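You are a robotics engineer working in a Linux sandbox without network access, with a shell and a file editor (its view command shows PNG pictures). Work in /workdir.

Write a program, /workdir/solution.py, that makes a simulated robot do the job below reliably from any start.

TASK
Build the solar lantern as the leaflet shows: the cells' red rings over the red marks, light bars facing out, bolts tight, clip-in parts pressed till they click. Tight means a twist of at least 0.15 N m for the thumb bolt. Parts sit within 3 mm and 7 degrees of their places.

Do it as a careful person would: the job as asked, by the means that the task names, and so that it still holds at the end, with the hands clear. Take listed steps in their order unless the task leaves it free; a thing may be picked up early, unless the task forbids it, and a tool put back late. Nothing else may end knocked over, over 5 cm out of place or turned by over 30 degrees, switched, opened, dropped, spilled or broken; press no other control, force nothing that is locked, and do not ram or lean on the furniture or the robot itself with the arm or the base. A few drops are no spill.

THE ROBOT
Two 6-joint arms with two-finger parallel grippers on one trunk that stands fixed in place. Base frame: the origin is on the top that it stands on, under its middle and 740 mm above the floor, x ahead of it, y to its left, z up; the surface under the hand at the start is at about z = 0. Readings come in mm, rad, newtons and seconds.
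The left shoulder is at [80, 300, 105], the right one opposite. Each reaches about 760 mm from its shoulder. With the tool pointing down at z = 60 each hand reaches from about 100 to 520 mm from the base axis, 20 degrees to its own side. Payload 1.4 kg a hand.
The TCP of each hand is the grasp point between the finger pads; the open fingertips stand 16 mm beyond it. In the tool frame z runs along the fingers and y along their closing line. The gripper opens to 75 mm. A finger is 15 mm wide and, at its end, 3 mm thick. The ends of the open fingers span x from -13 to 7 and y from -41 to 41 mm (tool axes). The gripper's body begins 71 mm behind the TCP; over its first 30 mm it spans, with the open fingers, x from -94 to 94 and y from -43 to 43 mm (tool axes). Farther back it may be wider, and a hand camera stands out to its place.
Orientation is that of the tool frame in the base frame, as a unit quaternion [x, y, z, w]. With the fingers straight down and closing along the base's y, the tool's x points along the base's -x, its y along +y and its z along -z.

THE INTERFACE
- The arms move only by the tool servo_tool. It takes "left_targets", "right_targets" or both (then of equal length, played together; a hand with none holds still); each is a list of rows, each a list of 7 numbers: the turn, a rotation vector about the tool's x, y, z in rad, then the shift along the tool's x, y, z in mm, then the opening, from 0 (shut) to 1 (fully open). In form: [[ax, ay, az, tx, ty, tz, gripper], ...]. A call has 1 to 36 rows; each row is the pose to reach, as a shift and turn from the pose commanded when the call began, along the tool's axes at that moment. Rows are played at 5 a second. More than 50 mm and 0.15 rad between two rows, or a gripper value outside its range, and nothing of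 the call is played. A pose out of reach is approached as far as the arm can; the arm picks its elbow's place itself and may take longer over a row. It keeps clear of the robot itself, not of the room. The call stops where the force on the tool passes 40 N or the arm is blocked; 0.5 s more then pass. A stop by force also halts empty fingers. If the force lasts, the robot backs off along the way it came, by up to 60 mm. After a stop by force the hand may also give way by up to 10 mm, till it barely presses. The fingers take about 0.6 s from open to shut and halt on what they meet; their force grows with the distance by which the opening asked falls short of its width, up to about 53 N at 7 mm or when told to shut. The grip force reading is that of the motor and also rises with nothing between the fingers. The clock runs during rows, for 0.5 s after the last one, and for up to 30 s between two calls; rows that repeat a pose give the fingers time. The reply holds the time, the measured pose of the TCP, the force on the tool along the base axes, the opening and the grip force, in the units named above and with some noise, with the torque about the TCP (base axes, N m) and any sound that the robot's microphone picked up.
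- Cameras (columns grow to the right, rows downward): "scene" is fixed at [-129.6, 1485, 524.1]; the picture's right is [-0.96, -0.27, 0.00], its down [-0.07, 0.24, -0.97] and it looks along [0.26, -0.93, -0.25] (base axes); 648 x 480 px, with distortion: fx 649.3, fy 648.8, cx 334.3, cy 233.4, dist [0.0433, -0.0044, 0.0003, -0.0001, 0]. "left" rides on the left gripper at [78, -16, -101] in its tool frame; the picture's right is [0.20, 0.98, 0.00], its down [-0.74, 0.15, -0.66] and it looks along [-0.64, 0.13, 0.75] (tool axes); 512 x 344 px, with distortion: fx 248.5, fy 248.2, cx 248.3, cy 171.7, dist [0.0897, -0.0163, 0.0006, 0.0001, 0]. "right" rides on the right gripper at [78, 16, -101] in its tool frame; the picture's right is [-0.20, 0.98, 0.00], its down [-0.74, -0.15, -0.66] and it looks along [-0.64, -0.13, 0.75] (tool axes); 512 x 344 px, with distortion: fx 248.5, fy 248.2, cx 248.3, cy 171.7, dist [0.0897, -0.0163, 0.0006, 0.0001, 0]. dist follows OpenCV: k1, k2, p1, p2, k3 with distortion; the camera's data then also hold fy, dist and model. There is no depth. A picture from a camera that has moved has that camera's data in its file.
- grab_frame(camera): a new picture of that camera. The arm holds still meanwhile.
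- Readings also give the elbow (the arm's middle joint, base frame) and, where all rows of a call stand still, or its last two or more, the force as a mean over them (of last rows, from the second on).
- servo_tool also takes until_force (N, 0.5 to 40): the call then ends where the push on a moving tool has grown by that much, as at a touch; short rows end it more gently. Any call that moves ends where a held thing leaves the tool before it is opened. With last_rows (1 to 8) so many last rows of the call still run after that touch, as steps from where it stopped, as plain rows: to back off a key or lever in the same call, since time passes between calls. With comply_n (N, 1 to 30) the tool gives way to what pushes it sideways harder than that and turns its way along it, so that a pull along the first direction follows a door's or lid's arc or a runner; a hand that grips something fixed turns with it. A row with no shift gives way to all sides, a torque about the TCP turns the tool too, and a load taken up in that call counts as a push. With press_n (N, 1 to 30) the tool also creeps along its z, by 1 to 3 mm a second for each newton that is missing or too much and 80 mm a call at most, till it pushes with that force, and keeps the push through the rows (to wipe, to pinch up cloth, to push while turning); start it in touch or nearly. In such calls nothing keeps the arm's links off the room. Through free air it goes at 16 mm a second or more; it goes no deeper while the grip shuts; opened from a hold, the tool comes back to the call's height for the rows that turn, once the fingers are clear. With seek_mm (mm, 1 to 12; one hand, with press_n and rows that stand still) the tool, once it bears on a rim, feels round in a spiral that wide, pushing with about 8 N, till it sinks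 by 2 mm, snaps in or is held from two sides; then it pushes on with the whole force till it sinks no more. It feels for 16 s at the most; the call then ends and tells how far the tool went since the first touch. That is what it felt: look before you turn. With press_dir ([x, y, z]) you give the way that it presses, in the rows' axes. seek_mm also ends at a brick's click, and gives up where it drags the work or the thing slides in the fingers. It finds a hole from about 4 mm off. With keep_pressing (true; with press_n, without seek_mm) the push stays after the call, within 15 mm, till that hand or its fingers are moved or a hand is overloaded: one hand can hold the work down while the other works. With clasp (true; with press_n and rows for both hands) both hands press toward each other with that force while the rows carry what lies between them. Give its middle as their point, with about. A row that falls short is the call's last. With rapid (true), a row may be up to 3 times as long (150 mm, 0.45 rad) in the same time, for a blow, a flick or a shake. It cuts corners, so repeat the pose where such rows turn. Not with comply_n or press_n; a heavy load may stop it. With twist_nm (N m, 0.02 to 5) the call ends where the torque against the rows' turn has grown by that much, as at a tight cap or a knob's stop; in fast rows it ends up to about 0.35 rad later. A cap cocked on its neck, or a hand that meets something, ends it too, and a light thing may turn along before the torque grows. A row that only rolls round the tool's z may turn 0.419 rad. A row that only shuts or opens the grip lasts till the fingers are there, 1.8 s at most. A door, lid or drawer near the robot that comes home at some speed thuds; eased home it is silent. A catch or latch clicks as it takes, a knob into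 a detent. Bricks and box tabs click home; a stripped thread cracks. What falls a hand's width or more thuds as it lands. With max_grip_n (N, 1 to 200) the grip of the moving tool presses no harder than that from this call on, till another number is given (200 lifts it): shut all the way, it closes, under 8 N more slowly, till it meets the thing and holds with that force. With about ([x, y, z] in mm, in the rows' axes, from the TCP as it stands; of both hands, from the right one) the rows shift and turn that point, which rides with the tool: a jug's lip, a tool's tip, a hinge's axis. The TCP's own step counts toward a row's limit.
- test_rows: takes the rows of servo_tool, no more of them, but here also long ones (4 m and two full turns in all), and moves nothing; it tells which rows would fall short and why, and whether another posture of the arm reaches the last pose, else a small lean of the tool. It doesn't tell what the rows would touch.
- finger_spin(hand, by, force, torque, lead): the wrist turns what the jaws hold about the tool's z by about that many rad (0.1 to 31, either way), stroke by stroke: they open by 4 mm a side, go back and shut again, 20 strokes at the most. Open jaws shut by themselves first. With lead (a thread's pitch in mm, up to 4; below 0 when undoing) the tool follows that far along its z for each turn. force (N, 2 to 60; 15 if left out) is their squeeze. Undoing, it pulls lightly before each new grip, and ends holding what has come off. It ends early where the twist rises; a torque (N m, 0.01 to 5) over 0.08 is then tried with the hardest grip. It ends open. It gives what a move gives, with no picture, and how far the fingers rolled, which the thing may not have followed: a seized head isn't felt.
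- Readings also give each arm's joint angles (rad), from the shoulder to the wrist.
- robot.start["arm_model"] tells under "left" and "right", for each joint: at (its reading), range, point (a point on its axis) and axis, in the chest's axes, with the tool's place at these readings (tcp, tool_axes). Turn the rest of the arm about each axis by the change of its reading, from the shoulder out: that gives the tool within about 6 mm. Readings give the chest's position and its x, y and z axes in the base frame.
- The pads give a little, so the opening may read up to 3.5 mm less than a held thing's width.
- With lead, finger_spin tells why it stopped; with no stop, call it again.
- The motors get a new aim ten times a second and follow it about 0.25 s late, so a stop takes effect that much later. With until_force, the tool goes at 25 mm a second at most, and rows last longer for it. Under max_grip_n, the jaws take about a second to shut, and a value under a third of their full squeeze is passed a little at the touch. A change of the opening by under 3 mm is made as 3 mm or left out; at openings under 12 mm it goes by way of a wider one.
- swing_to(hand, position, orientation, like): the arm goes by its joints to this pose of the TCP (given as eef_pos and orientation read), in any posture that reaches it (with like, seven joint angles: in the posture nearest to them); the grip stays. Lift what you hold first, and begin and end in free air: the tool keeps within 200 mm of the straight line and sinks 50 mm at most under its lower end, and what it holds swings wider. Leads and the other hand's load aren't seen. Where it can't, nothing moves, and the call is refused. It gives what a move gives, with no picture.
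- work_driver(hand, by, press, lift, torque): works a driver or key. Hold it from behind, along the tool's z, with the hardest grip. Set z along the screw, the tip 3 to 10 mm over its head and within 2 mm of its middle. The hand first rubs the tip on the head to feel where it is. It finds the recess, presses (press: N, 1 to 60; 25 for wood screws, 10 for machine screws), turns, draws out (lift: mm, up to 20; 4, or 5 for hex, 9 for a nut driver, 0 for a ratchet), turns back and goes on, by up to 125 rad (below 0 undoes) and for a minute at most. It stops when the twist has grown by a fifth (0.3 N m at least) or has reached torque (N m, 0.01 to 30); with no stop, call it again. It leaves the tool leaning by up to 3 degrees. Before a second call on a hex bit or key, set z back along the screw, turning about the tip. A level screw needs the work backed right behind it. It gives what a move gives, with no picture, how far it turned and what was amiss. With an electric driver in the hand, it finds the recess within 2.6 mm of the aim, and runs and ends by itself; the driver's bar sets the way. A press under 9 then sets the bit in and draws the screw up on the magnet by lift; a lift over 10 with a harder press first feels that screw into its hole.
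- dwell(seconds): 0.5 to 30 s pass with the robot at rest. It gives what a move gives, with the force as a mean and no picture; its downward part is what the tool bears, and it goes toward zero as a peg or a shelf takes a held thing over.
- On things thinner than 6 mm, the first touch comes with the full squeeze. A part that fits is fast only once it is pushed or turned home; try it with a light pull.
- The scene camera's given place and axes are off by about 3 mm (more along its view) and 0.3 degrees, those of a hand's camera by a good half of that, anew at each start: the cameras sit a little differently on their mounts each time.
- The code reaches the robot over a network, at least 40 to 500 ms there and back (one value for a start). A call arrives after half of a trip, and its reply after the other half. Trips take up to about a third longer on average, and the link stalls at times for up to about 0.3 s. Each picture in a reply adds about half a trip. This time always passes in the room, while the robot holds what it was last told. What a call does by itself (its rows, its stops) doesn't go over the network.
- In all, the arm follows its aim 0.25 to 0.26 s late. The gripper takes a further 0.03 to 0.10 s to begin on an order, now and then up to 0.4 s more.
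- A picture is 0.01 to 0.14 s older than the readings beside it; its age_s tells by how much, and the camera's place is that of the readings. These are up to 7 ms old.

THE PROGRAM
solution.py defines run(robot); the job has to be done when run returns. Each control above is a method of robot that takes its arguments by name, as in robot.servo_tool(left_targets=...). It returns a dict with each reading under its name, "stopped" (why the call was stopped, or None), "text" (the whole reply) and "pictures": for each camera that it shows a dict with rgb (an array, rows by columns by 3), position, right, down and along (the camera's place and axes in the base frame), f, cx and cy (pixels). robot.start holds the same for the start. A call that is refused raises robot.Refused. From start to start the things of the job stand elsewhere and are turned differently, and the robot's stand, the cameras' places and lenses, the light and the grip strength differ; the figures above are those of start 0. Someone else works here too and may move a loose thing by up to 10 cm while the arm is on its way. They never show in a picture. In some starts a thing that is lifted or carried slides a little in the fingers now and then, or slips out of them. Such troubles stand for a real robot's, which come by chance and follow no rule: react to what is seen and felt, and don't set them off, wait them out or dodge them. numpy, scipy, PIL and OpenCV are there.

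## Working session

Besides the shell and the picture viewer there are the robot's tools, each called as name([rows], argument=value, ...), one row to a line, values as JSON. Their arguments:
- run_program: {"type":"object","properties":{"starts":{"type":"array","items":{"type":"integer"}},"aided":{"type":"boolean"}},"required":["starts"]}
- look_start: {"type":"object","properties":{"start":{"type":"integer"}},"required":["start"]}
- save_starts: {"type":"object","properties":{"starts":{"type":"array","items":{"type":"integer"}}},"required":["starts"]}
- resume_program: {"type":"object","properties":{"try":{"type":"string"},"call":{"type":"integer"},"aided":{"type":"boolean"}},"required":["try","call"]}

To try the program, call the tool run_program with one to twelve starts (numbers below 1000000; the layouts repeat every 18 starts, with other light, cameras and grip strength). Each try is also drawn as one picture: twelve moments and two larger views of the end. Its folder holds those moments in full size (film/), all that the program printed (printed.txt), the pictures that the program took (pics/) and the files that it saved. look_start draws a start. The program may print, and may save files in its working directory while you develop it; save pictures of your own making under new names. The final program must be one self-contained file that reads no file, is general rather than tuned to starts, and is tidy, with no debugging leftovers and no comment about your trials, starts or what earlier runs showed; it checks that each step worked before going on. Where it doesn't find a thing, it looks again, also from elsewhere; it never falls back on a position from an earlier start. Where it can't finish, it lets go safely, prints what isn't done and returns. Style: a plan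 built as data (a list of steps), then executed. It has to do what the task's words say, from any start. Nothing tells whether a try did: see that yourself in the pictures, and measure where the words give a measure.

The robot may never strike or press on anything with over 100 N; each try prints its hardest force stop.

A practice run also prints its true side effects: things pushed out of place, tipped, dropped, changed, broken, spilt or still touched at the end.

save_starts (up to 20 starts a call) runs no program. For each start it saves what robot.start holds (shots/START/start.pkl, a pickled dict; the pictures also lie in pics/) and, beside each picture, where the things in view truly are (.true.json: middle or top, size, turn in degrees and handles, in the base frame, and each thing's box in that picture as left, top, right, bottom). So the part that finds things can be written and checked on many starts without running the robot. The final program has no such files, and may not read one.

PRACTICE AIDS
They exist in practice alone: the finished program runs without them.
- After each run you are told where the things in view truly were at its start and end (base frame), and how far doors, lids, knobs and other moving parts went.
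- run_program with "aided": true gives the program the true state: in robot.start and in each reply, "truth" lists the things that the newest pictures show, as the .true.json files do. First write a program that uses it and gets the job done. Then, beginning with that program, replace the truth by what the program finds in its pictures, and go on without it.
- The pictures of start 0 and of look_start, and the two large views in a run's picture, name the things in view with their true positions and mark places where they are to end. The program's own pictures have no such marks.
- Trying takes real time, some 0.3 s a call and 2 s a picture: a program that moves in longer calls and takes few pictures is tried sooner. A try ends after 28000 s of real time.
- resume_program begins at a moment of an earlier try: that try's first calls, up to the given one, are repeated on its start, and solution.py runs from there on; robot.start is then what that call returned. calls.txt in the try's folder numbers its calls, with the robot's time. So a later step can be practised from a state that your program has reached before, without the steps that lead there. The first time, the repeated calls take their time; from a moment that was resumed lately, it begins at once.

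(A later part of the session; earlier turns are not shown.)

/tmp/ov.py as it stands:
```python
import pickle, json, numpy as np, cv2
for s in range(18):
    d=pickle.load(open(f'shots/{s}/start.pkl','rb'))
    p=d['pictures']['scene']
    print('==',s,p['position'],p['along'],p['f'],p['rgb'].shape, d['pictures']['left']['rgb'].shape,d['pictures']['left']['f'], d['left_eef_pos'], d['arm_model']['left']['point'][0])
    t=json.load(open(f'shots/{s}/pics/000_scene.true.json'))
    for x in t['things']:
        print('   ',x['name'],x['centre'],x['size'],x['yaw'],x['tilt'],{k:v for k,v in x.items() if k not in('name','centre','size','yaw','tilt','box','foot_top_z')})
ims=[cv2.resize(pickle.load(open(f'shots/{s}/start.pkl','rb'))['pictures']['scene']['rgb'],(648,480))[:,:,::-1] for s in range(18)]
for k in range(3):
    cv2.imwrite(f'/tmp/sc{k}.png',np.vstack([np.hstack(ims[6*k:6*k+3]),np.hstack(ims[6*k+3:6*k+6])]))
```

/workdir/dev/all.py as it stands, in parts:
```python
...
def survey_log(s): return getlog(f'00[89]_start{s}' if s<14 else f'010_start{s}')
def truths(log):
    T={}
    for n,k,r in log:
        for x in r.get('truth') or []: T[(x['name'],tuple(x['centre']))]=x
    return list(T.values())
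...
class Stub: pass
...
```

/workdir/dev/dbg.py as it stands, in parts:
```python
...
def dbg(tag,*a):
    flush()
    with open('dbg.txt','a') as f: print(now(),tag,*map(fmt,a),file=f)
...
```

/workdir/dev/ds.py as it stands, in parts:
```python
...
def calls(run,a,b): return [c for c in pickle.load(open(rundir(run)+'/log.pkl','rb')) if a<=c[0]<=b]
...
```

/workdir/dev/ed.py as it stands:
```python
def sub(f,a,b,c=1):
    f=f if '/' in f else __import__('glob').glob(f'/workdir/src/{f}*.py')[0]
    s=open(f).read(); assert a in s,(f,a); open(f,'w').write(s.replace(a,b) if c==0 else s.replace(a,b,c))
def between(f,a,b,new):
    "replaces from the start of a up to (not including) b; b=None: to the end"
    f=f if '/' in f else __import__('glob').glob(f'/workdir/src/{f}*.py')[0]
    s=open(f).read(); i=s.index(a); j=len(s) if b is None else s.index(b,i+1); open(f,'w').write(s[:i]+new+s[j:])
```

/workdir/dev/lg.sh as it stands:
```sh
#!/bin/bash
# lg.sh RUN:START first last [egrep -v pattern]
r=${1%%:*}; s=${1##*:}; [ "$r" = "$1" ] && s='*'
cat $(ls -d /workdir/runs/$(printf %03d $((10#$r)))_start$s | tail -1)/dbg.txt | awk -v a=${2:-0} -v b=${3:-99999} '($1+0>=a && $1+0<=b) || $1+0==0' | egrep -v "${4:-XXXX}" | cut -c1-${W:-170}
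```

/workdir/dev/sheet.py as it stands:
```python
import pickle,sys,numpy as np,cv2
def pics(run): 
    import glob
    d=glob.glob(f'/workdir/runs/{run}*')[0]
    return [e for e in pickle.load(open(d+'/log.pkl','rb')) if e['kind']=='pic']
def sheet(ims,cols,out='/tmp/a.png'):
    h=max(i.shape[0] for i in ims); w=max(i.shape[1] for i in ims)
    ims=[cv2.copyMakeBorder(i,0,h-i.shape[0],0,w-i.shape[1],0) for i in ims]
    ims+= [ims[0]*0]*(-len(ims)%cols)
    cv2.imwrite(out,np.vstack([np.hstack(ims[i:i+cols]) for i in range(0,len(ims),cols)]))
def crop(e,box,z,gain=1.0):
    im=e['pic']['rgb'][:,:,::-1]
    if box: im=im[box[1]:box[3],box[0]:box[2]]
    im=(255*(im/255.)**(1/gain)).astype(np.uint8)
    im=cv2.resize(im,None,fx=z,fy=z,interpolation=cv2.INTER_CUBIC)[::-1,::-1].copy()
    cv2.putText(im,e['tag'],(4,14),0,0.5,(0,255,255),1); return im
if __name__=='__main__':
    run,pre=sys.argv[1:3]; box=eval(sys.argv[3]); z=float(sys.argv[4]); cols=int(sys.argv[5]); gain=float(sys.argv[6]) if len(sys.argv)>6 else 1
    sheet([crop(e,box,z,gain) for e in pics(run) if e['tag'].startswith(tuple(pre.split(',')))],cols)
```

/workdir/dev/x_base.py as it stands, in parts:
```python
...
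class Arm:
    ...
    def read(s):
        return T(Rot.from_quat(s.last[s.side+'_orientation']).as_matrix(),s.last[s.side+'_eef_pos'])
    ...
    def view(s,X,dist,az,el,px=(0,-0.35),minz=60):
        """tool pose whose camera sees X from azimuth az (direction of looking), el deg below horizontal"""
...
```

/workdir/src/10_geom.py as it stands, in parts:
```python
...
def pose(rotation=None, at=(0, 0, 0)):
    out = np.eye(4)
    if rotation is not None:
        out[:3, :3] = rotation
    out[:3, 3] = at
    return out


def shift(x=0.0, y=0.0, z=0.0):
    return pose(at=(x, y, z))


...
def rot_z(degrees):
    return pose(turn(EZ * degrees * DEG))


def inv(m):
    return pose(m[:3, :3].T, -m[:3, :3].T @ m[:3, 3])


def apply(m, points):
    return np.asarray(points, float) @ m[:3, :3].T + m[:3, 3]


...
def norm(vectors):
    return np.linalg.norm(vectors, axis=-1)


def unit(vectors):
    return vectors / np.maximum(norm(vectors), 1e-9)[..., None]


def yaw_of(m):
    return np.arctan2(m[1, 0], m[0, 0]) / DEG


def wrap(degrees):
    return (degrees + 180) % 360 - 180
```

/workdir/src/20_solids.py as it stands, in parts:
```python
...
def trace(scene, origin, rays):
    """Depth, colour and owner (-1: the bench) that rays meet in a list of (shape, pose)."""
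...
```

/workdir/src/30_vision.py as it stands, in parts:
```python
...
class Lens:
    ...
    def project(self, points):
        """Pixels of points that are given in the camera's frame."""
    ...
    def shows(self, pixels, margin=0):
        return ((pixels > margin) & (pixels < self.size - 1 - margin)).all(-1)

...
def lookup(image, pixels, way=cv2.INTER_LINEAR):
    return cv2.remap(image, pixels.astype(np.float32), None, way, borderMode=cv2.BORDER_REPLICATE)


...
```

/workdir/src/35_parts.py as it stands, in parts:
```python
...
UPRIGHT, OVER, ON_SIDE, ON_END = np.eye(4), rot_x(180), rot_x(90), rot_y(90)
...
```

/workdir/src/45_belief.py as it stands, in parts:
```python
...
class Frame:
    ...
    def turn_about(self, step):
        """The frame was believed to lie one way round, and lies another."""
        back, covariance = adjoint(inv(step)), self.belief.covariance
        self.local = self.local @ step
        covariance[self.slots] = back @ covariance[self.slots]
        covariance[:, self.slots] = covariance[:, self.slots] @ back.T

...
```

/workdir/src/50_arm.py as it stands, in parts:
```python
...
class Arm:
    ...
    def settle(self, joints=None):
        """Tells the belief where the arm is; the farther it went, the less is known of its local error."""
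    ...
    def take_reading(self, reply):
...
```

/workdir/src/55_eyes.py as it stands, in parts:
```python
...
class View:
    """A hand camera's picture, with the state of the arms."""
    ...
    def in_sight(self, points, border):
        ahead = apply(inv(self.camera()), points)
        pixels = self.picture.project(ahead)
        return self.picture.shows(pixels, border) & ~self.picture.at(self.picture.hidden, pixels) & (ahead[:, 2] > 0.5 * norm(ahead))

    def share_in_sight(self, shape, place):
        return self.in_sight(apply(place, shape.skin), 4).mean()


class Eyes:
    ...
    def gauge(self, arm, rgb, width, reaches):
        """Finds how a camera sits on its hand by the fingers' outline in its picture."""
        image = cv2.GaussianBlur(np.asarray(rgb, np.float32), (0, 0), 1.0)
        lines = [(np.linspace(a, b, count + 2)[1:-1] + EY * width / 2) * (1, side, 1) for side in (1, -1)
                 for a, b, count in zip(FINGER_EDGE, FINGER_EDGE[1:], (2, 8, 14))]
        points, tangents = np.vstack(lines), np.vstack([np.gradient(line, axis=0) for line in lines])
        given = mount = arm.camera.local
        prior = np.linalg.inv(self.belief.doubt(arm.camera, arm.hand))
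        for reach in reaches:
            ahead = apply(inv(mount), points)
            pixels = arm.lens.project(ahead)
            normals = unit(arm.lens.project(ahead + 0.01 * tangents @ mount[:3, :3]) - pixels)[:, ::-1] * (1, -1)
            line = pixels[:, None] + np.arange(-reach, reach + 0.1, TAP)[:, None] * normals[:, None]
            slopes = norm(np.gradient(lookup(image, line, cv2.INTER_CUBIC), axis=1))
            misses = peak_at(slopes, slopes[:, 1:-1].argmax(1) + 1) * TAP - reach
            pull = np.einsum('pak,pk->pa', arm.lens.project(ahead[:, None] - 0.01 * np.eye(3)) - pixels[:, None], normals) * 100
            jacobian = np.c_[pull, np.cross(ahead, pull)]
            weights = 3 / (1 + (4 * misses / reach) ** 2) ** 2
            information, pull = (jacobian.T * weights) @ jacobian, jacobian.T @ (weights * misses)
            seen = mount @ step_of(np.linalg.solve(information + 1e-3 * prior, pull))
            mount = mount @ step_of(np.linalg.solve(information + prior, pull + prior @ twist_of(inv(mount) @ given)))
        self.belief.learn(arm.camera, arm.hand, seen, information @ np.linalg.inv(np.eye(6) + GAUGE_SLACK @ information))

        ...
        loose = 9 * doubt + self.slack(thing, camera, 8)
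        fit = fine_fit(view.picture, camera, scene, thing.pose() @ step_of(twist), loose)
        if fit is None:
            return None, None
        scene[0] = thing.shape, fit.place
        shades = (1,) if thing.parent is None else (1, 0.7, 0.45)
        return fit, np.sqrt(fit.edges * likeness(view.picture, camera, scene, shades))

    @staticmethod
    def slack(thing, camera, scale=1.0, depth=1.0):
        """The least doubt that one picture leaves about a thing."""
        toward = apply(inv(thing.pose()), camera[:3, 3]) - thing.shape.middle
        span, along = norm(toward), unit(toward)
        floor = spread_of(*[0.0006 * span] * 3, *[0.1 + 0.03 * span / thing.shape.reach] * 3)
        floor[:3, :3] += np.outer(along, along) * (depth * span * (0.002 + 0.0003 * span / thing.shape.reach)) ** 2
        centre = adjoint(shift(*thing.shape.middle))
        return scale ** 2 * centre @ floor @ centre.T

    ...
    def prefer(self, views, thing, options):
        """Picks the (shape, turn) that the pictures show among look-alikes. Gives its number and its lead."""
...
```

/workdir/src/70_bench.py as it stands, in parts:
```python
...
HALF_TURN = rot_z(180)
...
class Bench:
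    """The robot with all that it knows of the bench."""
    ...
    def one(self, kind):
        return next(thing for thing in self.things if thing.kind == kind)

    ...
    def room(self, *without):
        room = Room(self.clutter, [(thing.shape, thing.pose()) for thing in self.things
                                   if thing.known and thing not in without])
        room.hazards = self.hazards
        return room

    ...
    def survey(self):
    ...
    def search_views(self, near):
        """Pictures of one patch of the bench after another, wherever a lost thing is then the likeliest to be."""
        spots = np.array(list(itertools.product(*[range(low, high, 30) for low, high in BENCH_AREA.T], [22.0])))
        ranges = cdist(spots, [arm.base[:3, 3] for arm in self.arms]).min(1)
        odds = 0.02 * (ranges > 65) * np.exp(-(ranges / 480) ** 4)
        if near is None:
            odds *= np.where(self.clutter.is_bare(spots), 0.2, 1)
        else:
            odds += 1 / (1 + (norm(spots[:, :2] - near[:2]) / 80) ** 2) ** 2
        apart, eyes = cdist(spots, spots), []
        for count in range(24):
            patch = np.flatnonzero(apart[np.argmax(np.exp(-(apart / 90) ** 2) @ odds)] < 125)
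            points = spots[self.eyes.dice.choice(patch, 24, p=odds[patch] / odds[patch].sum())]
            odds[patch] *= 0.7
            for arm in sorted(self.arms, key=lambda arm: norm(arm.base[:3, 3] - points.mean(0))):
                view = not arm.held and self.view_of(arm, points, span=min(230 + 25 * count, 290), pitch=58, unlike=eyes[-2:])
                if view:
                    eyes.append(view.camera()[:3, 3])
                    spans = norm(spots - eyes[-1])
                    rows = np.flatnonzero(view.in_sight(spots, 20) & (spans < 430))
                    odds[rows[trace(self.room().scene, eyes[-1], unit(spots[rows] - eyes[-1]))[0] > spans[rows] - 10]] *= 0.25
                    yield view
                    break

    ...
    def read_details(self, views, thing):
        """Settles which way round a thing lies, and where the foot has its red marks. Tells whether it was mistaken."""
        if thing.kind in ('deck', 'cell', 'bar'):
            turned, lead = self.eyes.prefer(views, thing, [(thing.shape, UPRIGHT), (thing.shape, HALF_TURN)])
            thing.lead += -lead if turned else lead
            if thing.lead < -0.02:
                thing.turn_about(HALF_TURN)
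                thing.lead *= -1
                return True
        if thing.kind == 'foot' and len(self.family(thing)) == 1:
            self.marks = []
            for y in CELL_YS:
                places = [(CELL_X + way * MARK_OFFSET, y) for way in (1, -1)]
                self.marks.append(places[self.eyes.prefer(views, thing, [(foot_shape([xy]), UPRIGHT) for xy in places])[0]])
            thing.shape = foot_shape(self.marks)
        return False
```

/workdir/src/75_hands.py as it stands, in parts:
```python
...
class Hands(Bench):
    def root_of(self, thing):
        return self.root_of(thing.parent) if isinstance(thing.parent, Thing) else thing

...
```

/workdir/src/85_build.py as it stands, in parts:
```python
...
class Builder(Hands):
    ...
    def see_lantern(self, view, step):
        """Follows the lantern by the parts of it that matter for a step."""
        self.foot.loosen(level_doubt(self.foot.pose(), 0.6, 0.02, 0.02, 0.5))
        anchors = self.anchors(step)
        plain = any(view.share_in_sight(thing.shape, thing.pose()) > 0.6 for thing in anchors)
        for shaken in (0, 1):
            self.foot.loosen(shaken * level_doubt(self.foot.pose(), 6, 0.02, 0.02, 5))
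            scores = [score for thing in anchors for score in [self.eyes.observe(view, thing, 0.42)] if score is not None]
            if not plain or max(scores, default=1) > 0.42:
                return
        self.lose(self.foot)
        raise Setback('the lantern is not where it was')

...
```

View /tmp/a.png

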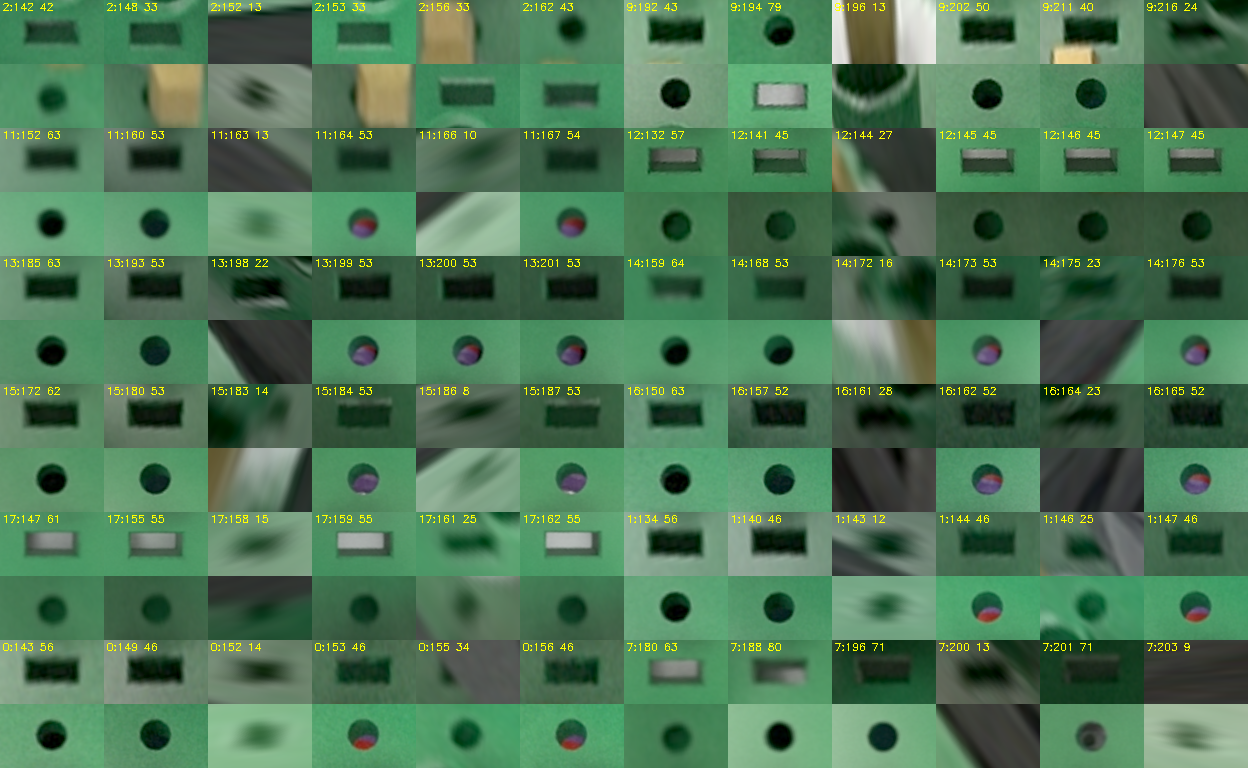

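```bash
cd /workdir; python3 - <<'P'
exec(open('dev/ed.py').read())
sub('55','''    def share_in_sight(self''','''    def shows(self, points, scene, border=4):
        """Which points are in the picture with nothing of a scene before them."""
        eye = self.camera()[:3, 3]
        return self.in_sight(points, border) & (trace(scene, eye, unit(points - eye))[0] > norm(points - eye) - 4)

    def share_in_sight(self''')
between('70',"                    spans = norm(spots - eyes[-1])","                    yield view","""                    odds[view.shows(spots, self.room().scene, 20) & (norm(spots - eyes[-1]) < 430)] *= 0.25
""")
sub('85',"""        plain = any(view.share_in_sight(thing.shape, thing.pose()) > 0.6 for thing in anchors)
""","""        before = view.scene(self.foot, [thing for thing in self.things if self.root_of(thing) is not self.foot])[1:]
        plain = any(view.shows(apply(thing.pose(), thing.shape.skin), before).mean() > 0.6 for thing in anchors)
""")
sub('55','''    @staticmethod
    def best_views''','''    def port_lead(self, view, deck):
        """How much a picture favours the deck's lying as believed: the port is wider than the hole at its other end."""
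        fit, score = self.fit(view, deck)
        if not fit or score < 0.4:
            return 0.0
        camera, lead = view.camera(), 0.0
        scene = [(deck.shape, fit.place)] + view.scene(deck, self.things)[1:]
        for end in (-1, 1):
            points = apply(fit.place, np.array([(38 * end + x, y, 20.5) for y in (-5.2, 5.2, -9.5, 9.5) for x in (-1.2, 0, 1.2)]))
            toward = camera[:3, 3] - points.mean(0)
            if view.shows(points, scene).all() and unit(toward) @ fit.place[:3, 2] > 0.45:
                pixels = view.picture.project(apply(inv(camera), points))
                inside, beside = np.log(lookup(view.picture.rgb, pixels.reshape(2, -1, 2)) + 32)
                lead -= end * np.clip(norm(inside - beside).mean() - 0.25, -0.25, 0.25) * min(1, 200 / norm(toward))
        return lead

    @staticmethod
    def best_views''')
between('70',"        if thing.kind in ('deck', 'cell', 'bar'):","        if thing.kind == 'foot' and",'''        if thing.kind == 'deck':
            thing.lead += sum(self.eyes.port_lead(view, thing) for view in self.eyes.best_views(views, thing, 3))
        if thing.kind in ('cell', 'bar'):
            turned, lead = self.eyes.prefer(views, thing, [(thing.shape, UPRIGHT), (thing.shape, HALF_TURN)])
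            thing.lead += -lead if turned else lead
        if thing.lead < -0.02:
            thing.turn_about(HALF_TURN)
            thing.lead *= -1
            return True
''')
P
cat > /tmp/t11.py <<'P'
exec(open('/workdir/dev/all.py').read())
for s in [int(a) for a in sys.argv[1:]]:
    log=survey_log(s); R=Stub(); R.start=log[0][2]; b=Bench(R); views=[]; A={a.side:a for a in b.arms}
    for n,k,r in log[1:]:
        if n=='grab_frame': [a.settle() for a in b.arms]; views.append(View(A[k['camera']],r['pictures'][k['camera']]))
        else: [a.take_reading(r) for a in A.values()]
    LOOSE_KINDS=LOOSE_KINDS[:1] if False else LOOSE_KINDS
    f=b.find; b.find=lambda v,t,anyhow:t.kind in('deck','foot') and f(v,t,anyhow); b.clutter.note=lambda *a:0
    b.look_over=lambda:views; b.survey(); t=b.one('deck'); x=[x for x in truths(log) if x['name'].endswith('deck')][0]
    print(s,round(wrap(yaw_of(t.pose())-x['yaw'])),round(t.lead,2),[round(b.eyes.port_lead(v,t),2) for v in b.eyes.best_views(views,t,5)],end='; ',flush=True)
P
(python3 /tmp/t11.py 0 1 2 3 4 5 6 7 8 > /tmp/f1.txt 2>&1 & python3 /tmp/t11.py 9 10 11 12 13 14 15 16 17 > /tmp/f2.txt 2>&1; wait); cat /tmp/f1.txt /tmp/f2.txt | sed 's/np.float64//g;s/np.float32//g'; echo; W=200 dev/lg.sh 26:11 375 470 | grep -v "^[0-9]* peck" | head -40;  W=200 dev/lg.sh 26:11 375 420 | grep peck | head -12
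```

```text
0 -2 0.26 [(0.18), (0.09)]; 1 0 0.53 [(0.2), (0.18), (0.16), (0.09)]; 2 -1 0.38 [(0.15), (0.13), (0.1)]; 3 0 0.29 [(0.21), (0.09)]; 4 1 0.41 [(0.23), (0.18)]; 5 1 0.83 [(0.28), (0.24), (0.32), (0.17)]; 6 0 0.41 [(0.22), (0.19)]; 7 1 0.42 [(0.23), (0.19)]; 8 2 0.43 [(0.24), (0.2)]; 9 0 0.6 [(0.21), (0.21), (0.18)]; 10 -2 0.41 [(0.17), (0.24)]; 11 1 0.37 [(0.2), (0.1), (0.06)]; 12 0 0.18 [(0.18)]; 13 1 0.53 [(0.27), (0.16), (0.1), (0.11)]; 14 -1 0.61 [(0.23), (0.17), (0.21)]; 15 0 0.5 [(0.18), (0.16), (0.16), (0.09)]; 16 -1 0.37 [(0.21), (0.16)]; 17 -1 0.37 [(0.19), (0.19)]; 
381 see r deck 0.84; core 0.81; bar 0.50
380 see l foot 0.00; deck 0.72; core 0.68; bar 0.53
395 see r deck 0.86; core 0.81; bar 0.50
394 see l foot 0.39; deck 0.68; core 0.66; bar 0.55
407 SETBACK the bar does not go in
407 STATE before light bar 2 t=1277 cpu=218
411 see r deck 0.83 [-1.3 0.9 0.1 0. -0. -0.2]; core 0.88; bar 0.47
410 see l foot 0.41; deck 0.66 [-0. -2.4 -0.1 0.  0. -0.3]; core 0.65; bar 0.49 [-0.1 2.6 -0.9 -0.7 -0.1 0.2]
414 see r deck 0.84 [0.5 1.1 0.1 0. -0. -0.4]; core 0.78; bar 0.48
413 see l foot 0.46; deck 0.66; core 0.66; bar 0.53
414 insert doubt 0.57
426 see r deck 0.84 [-0.9 1.7 0.  0. -0. -0.3]; core 0.80; bar 0.49
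425 see l foot 0.43 [0.5 -1.1 0. -0.  0. -0.4]; deck 0.75; core 0.70; bar 0.52
439 see r deck 0.84 [-0.9 1.  0.1 0. -0. -0.3]; core 0.82; bar 0.46
438 see l foot 0.50 [1. -0.5 0.  0.  0. -0.5]; deck 0.69; core 0.68; bar 0.54
453 see r deck 0.86 [1.2 0.  0.  0. -0.  0. ]; core 0.81; bar 0.49
452 see l deck 0.63 [-1.1 -0.1 0.1 -0. -0. -0.5]; core 0.61; bar 0.54 [0.1 0.4 1.  0.7 -0.4 0.2]
465 SETBACK the bar does not go in
465 STATE before light bar 2 t=1366 cpu=227
469 see r deck 0.84 [-1.2 1.  0.  0. -0. -0.2]; core 0.86; bar 0.43
468 see l foot 0.29; deck 0.66 [1.7 0.2 0.  0. -0. -0. ]; core 0.69; bar 0.54 [0.3 -2.6 -0.  0.4 -0.7 0.2]
375 peck [0.4 -1.4] -> [0.2 1.9 31.5 0.1 0.8 0.2] lowest 11.33
378 peck [-1.  0.7] -> [-0.3 0.9 31.6 0.2 0.7 -0.1] lowest 11.33
383 peck [-1.4 -1.5] -> [0.5 -0.8 33.6 0.1 0.8 -0.1] lowest 11.33
386 peck [0.9 0.1] -> [-2.9 1.2 33.5 0.2 1. -0.2] lowest 11.33
389 peck [-2. -0.1] -> [-0.6 0. 31.7 0.2 0.7 0.1] lowest 11.33
392 peck [0. -2.1] -> [0.2 2.1 31.6 0.1 0.9 -0.1] lowest 11.33
397 peck [-0.2 1.1] -> [-0.9 -0.5 33.6 0.2 1.  0.1] lowest 11.33
400 peck [-2.1 -1.3] -> [0.3 -1.4 33.7 0.2 0.8 0.1] lowest 11.33
403 peck [1.5 -0.9] -> [-2.3 2.9 33.6 0.1 1.1 0.3] lowest 11.33
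406 peck [-1.8 0.9] -> [-1.7 0.2 33.7 0.3 0.7 -0.1] lowest 11.33
417 peck [0. 0.] -> [0.2 1.6 33.  0.2 0.5 -0.2] lowest 11.33
420 peck [-0.7 0.5] -> [-1.9 1.2 32.9 0.2 0.7 -0.1] lowest 11.33
```

```bash
cd /workdir; W=170 dev/lg.sh 26:11 300 372 | cut -c1-170 | head -42; python3 dev/ov.py 26:11 350 396 4 380
```

```text
307 held w 10.7 true [336.0, -160.0, 62.0] yaw -91.0 tilt 1 (belief [327. -154.8  62.8] -90) on foot [-98. 152. 62.]
312 see l deck 0.66 [-1. -1.  0.6 -0.1 -0.1 0.1]; core 0.78
311 see r foot 0.76 [1.9 -0.5 0.3 -0.1 -0.1 -0.2]; deck 0.76; core 0.90; bar 0.48 [0.7 0.5 -1.  0.3 1.1 -0.1]
315 see l deck 0.67; core 0.75
314 see r foot 0.78; deck 0.75; core 0.90; bar 0.54 [-0.5 1.6 0.3 1.1 0.3 0.1]
318 see l deck 0.67; core 0.83
317 see r foot 0.75; deck 0.77; core 0.89; bar 0.59 [-0.4 4.5 1.5 3.2 -0.3 0.3]
318 insert doubt 1.13
324 peck [0. 0.] -> [-0. -0.6 -3.4 -0.1 -0.4 0.2] lowest 2.50
324 release [-0. -0.6 -3.4 -0.1 -0.4 0.2]
328 see l deck 0.63; core 0.87
329 see r foot 0.76; deck 0.75; core 0.89; bar 0.43 [-1.5 2.6 -9.1 -4.4 -2.1 0.8]
331 see l foot 0.62 [1.  1.7 1.  0.1 0. -0.2]; deck 0.68; core 0.75; bar 0.36
333 see r foot 0.74 [-1.2 -0.4 0.8 -0.1 0.1 -0.3]; deck 0.75; core 0.83; bar 0.22
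333 misfit [0.82 -6.09]  true [304.0, 74.0, 2.0] yaw 143.0 tilt 90 (belief [292.9 28.6 61.6] 161) on foot [15.8 -55.  2. ]
333 STATE before light bar 2 t=1151 cpu=201
333 take bar right c4.6 w12 | lean 24 x0 o30 c0.7 | lean 24 x7 o24 c1.7 true [336.0, -202.0, 29.0] yaw -90.0 tilt 0 (belief [328.1 -196.9  29. ] -90) on foot [-113.  191.
335 see r bar rack 0.89 [2.6 0.9 0.5 0. -0.3 -0.1]; bar 0.61
343 see r bar 0.54 [0.2 0.4 0.2 1.6 -0.3 -0.1]
343 held w 10.7 true [337.0, -202.0, 67.0] yaw -90.0 tilt 0 (belief [329.6 -198.1  67.2] -90) on foot [-114.  190.8  67. ]
348 see r deck 0.84 [1.6 0.3 0.1 -0. -0.1 0.3]; core 0.88; bar 0.46
347 see l foot 0.32; deck 0.71 [1.1 0.2 1.  0.1 0.1 -0.1]; core 0.72; bar 0.54 [0.2 -0.6 1.3 -0.1 -0.3 0.9]
351 see r deck 0.85; core 0.87; bar 0.48
350 see l foot 0.59 [0.7 -1.4 0.1 -0.  0. -0.5]; deck 0.71; core 0.68; bar 0.55 [0.1 3.1 -1.6 -0.3 -0.4 0.7]
354 see r deck 0.84 [-0.3 1.5 0.1 0. -0.  0.1]; core 0.87; bar 0.49
353 see l foot 0.37; deck 0.75; core 0.71; bar 0.52
357 see r deck 0.84 [-2.5 0.2 0.2 -0.  0. -0.3]; core 0.77; bar 0.48
356 see l foot 0.28; deck 0.73 [2. -0.4 0.1 0. -0.  0.1]; core 0.62; bar 0.58
357 insert doubt 0.57
360 peck [0. 0.] -> [-1.4 -0.1 33.2 0.  0.8 -0. ] lowest 11.33
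362 peck [-0.5 0.1] -> [-1. -0.1 31.4 0.1 0.6 0.3] lowest 11.33
365 peck [-0.1 -1.1] -> [-0.9 0.3 31.2 0.2 0.9 0.4] lowest 11.33
368 see r deck 0.86 [-0.9 0.4 0.1 -0.  0. -0.2]; core 0.82; bar 0.48
367 see l foot 0.22; deck 0.71 [1.1 -0.7 0.1 -0. -0. -0.1]; core 0.72; bar 0.52
370 peck [0.4 0.2] -> [-2.6 2.2 33.3 0.3 1.3 -0.3] lowest 11.33
372 peck [-1.7 -0.9] -> [-0.6 -0.5 31.7 0.2 0.5 0.1] lowest 11.33
```

View /tmp/a.png

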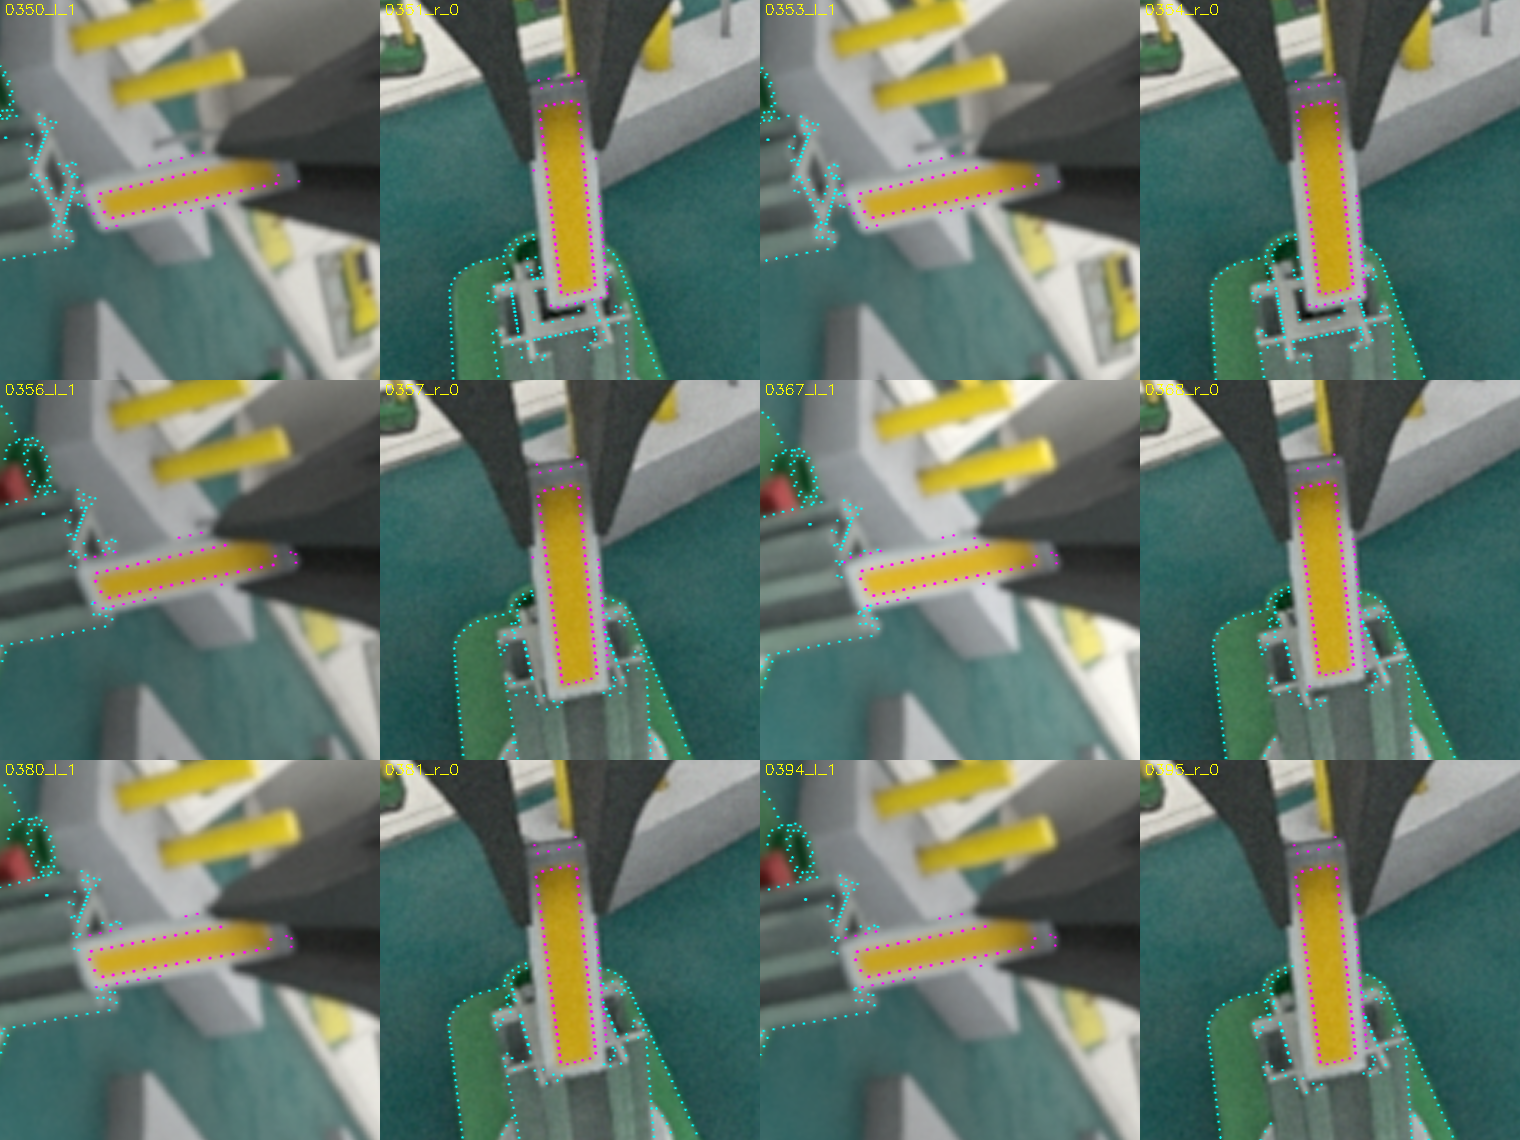

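```bash
cd /workdir; cat > /tmp/tr.py <<'P'
exec(open('/workdir/dev/ds.py').read())
run,a,z,kind,ref=sys.argv[1],int(sys.argv[2]),int(sys.argv[3]),sys.argv[4],sys.argv[5]
for n,name,kw,r in calls(run,a,z):
    T=r.get('truth') or []; c=[x for x in T if x['name'].endswith(ref)]
    if name!='grab_frame' or not c: continue
    c=c[0]; F=inv(shift(*c['centre'][:2])@rot_z(c['yaw']))
    print(n,kw['camera'][0],c['centre'],c['yaw'],[(np.round(apply(F,x['centre']),1).tolist(),wrap(x['yaw']-c['yaw']),x.get('tilt')) for x in T if x['name'].endswith(kind) and norm(np.array(x['centre'][:2])-c['centre'][:2])<90])
P
sed -i 's/^if sys.argv\[0\].endswith(.ds.py.)/if sys.argv[0].endswith("ds.py")/' dev/ds.py; python3 /tmp/tr.py 26:11 310 396 'light bar' core; python3 dev/ov.py 26:11 311 333 5 300
```

```text
311 r [299.0, 17.0, 59.0] -110.0 [([-7.6, 0.4, 114.0], -91.0, 1)]
312 l [299.0, 17.0, 59.0] -110.0 [([-7.6, 0.4, 114.0], -91.0, 1)]
314 r [299.0, 17.0, 59.0] -110.0 [([-7.6, 0.4, 114.0], -91.0, 1)]
315 l [299.0, 17.0, 59.0] -110.0 [([-7.6, 0.4, 114.0], -91.0, 1)]
317 r [299.0, 17.0, 59.0] -110.0 [([-11.4, -0.9, 107.0], -91.0, 2)]
318 l [299.0, 17.0, 59.0] -110.0 [([-11.7, -0.0, 107.0], -91.0, 2)]
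328 l [299.0, 17.0, 59.0] -110.0 [([-55.3, -14.8, 2.0], -107.0, 90)]
329 r [299.0, 17.0, 59.0] -110.0 [([-55.3, -14.8, 2.0], -107.0, 90)]
331 l [299.0, 17.0, 59.0] -110.0 [([-55.3, -14.8, 2.0], -107.0, 90)]
333 r [299.0, 17.0, 59.0] -110.0 [([-55.3, -14.8, 2.0], -107.0, 90)]
335 r [299.0, 17.0, 59.0] -110.0 [([-55.3, -14.8, 2.0], -107.0, 90)]
343 r [299.0, 17.0, 59.0] -110.0 [([-55.3, -14.8, 2.0], -107.0, 90)]
347 l [299.0, 17.0, 59.0] -110.0 [([-55.3, -14.8, 2.0], -107.0, 90), ([2.2, -12.0, 116.0], -1.0, 2)]
348 r [299.0, 17.0, 59.0] -110.0 [([-55.3, -14.8, 2.0], -107.0, 90), ([2.2, -12.0, 116.0], -1.0, 2)]
350 l [299.0, 17.0, 59.0] -110.0 [([-55.3, -14.8, 2.0], -107.0, 90), ([2.2, -12.0, 116.0], -1.0, 2)]
351 r [299.0, 17.0, 59.0] -110.0 [([-55.3, -14.8, 2.0], -107.0, 90), ([2.2, -12.0, 116.0], -1.0, 2)]
353 l [299.0, 17.0, 59.0] -110.0 [([-55.3, -14.8, 2.0], -107.0, 90), ([2.2, -12.0, 115.0], -1.0, 2)]
354 r [299.0, 17.0, 59.0] -110.0 [([-55.3, -14.8, 2.0], -107.0, 90), ([2.2, -12.0, 115.0], -1.0, 2)]
356 l [299.0, 17.0, 59.0] -110.0 [([-55.3, -14.8, 2.0], -107.0, 90), ([-1.2, -14.3, 105.0], -2.0, 3)]
357 r [299.0, 17.0, 59.0] -110.0 [([-55.3, -14.8, 2.0], -107.0, 90), ([-1.2, -14.3, 105.0], -2.0, 3)]
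367 l [299.0, 17.0, 59.0] -109.0 [([-55.5, -13.8, 2.0], -108.0, 90), ([-1.5, -11.1, 104.0], -4.0, 3)]
368 r [299.0, 17.0, 59.0] -109.0 [([-55.5, -13.8, 2.0], -108.0, 90), ([-1.5, -11.1, 104.0], -4.0, 3)]
380 l [298.0, 17.0, 59.0] -108.0 [([-56.1, -11.9, 2.0], -109.0, 90), ([-0.7, -10.7, 102.0], -5.0, 4)]
381 r [298.0, 17.0, 59.0] -108.0 [([-56.1, -11.9, 2.0], -109.0, 90), ([-0.7, -10.7, 102.0], -5.0, 4)]
394 l [299.0, 17.0, 59.0] -107.0 [([-56.0, -11.9, 2.0], -110.0, 90), ([-0.9, -10.7, 104.0], -6.0, 4)]
395 r [299.0, 17.0, 59.0] -107.0 [([-56.0, -11.9, 2.0], -110.0, 90), ([-0.9, -10.7, 104.0], -6.0, 4)]
```

View /tmp/a.png

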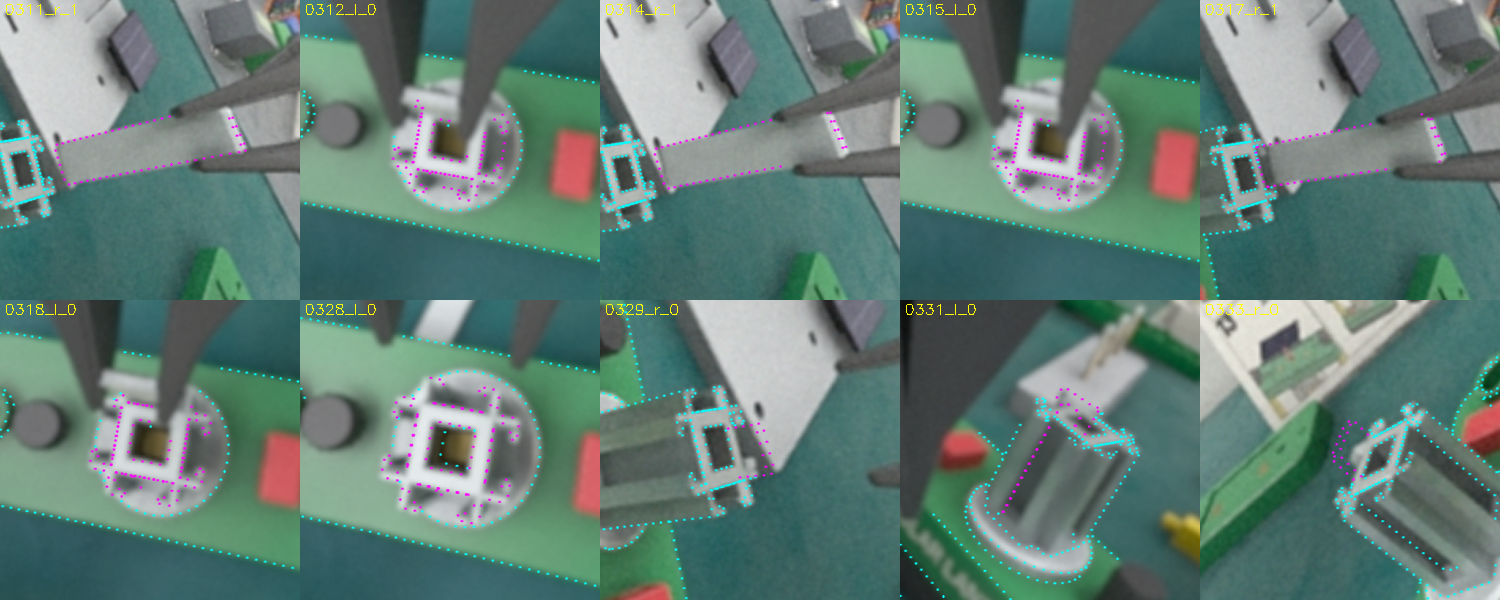

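```bash
cd /workdir; python3 - <<'P'
import glob,re,collections
R=collections.defaultdict(list)
for f in sorted(glob.glob('/workdir/runs/02[346]_*/dbg.txt')):
    step=None;n=None
    for l in open(f):
        w=l.split()
        if w[1]=='STATE': step=' '.join(x for x in w[3:-2] if not x.isdigit())
        if w[1]=='insert': n=0
        if w[1]=='peck' and n is not None: n+=1
        if w[1] in('release','SETBACK') and n is not None: R[step].append(str(n)+('!' if w[1]=='SETBACK' else '')); n=None
for k,v in R.items():
    c=collections.Counter(v); print(k,len(v),' '.join(f'{a}x{b}' for a,b in sorted(c.items(),key=lambda x:int(x[0].strip('!')))))
P
W=200 dev/lg.sh 26:14 775 830 | cut -c1-200 | head -40
```

```text
first cell 26 1x24 2x2
second cell 26 1x24 2x1 3x1
dimmer board 27 1x17 2x4 3x2 4x2 5x1 15!x1
deck 23 1x19 2x1 3x1 4x1 5x1
port stopper 19 1x5 2x12 3x2
dimmer knob 23 1x6 2x9 3x7 4x1
lamp core 23 1x22 3x1
light bar 81 1x60 2x5 3x8 4x4 7x1 15!x3
 35 1x27 2x5 3x1 4x2
globe 16 1x14 2x2
mirror disc 16 1x12 2x3 4x1
pillar 32 1x28 2x1 3x3
roof 14 1x12 2x2
thumb bolt 28 1x15 2x2 3x4 4x3 6x1 11x1 14x1 15!x1
handle 8 1x6 2x2
776 SETBACK the fingers did not get hold of the panel
776 STATE before solar panel t=1958 cpu=284
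776 LOCATE panel [239.4 -69.8 136.3] no truth
797 NO TRAVEL left
797 NO TRAVEL left
797 NO TRAVEL left
797 NO TRAVEL left
797 NO TRAVEL left
797 NO TRAVEL left
797 no view left
803 NO TRAVEL left
803 NO TRAVEL left
803 NO TRAVEL left
803 NO TRAVEL left
803 NO TRAVEL left
803 NO TRAVEL left
803 no view left
810 NO TRAVEL left
810 NO TRAVEL left
810 NO TRAVEL left
810 NO TRAVEL left
810 NO TRAVEL left
810 NO TRAVEL left
810 no view left
815 NO TRAVEL left
815 NO TRAVEL left
815 NO TRAVEL left
815 NO TRAVEL left
815 NO TRAVEL left
815 NO TRAVEL left
815 no view left
820 NO TRAVEL left
820 NO TRAVEL left
820 NO TRAVEL left
820 NO TRAVEL left
820 NO TRAVEL left
820 NO TRAVEL left
820 no view left
823 NO TRAVEL left
823 NO TRAVEL left
```

```bash
cd /workdir; W=220 dev/lg.sh 26:14 700 776 | cut -c1-220 | sed -n '/solar panel/,$p' | head -40; python3 dev/ov.py 26:14 715 776 6 260
```

```text
706 STATE before solar panel t=1830 cpu=266
706 take panel left c7.3 w44 | lean 12 x0 o62 c0.7 | lean 12 x5 o56 c3.4 no truth
708 see l tray 0.72 [-1.3 0.3 0.3 0.  0. -0. ]; panel 0.88
716 see l panel 0.81
716 held w 42.8 no truth
720 see l roof 0.50 [0.7 -0.6 -0.8 0.  0.2 -0.2]; panel 0.80
719 see r foot 0.73 [0.6 -1.8 0.6 -0.2 -0.1 0.5]; deck 0.80; roof 0.66; panel 0.79
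723 see l roof 0.64; panel 0.75
722 see r foot 0.52 [-0.8 2.4 0.1 0. -0.  0. ]; deck 0.80; roof 0.64; panel 0.74 [0.7 0.2 -3.5 0.3 -2.6 0. ]
724 peck [0 0] -> [0.2 -0.2 2.1 -0.6 0.3 -0. ] lowest 0.00
727 see l roof 0.63 [-0.5 1.6 0.1 0.  0. -0.2]; panel 0.75
726 see r foot 0.60 [-0.1 1.7 0. -0. -0.  0.3]; deck 0.81; roof 0.65; panel 0.66 [-0.7 -0.1 -0.4 -0.7 -3.5 -0.1]
733 release [-0.2 0.1 4.3 0.2 0.3 -0.2]
737 see l roof 0.66 [-1.  1.5 -0.1 0. -0.  0. ]; panel 0.80 [-1.3 0.6 2.7 -0.3 2.8 -1.8]
738 see r foot 0.65 [-0.8 0.7 0.  0.  0. -0.2]; deck 0.80; roof 0.75; panel 0.83 [0.3 0.2 -1.5 1.9 -1.  0.1]
738 misfit [1.35 1.99]  no truth
738 poke 22
746 push 22 [0.3 -0.8 -0.4]
749 see r deck 0.86 [-0.6 0.7 -0.1 0.  0.  0. ]; roof 0.74; panel 0.82 [-0.7 0.1 0.5 -0.2 -0.2 0.9]
749 misfit [1.92 2.16]  no truth
751 see l foot 0.67 [-1.1 1.6 -0.3 -0.  0.1 0. ]; deck 0.73; roof 0.67; panel 0.82 [-0.1 1.  3.4 -0.1 1.5 -2.2]
753 see r roof 0.57 [-1. -0. -0.4 0.3 0.1 -0.2]; panel 0.68 [0.1 -3.1 1.3 -1.6 0.9 1.3]
753 misfit [1.02 3.34]  no truth
753 poke 26
760 push 26 [0.  0. -0.6]
763 see l foot 0.65 [-1.2 1.4 0.2 0.1 0.1 -0.4]; deck 0.79; roof 0.65; panel 0.87 [-0.8 0.9 -1.1 2.7 -1.4 -0.3]
765 see r roof 0.51; panel 0.71 [-0.9 -0.1 0.5 -0.4 0.6 -0.3]
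765 misfit [2.01 2.36]  no truth
765 SETBACK the panel does not sit right
765 STATE before solar panel t=1939 cpu=280
765 take panel left c8.0 w44 | lean 20 x0 o62 c1.3 | lean 18 x5 o56 c3.7 no truth
768 see l panel 0.77 [-0.7 0.3 0.6 0.  0. -0.1]
776 SETBACK the fingers did not get hold of the panel
776 STATE before solar panel t=1958 cpu=284
776 LOCATE panel [239.4 -69.8 136.3] no truth
```

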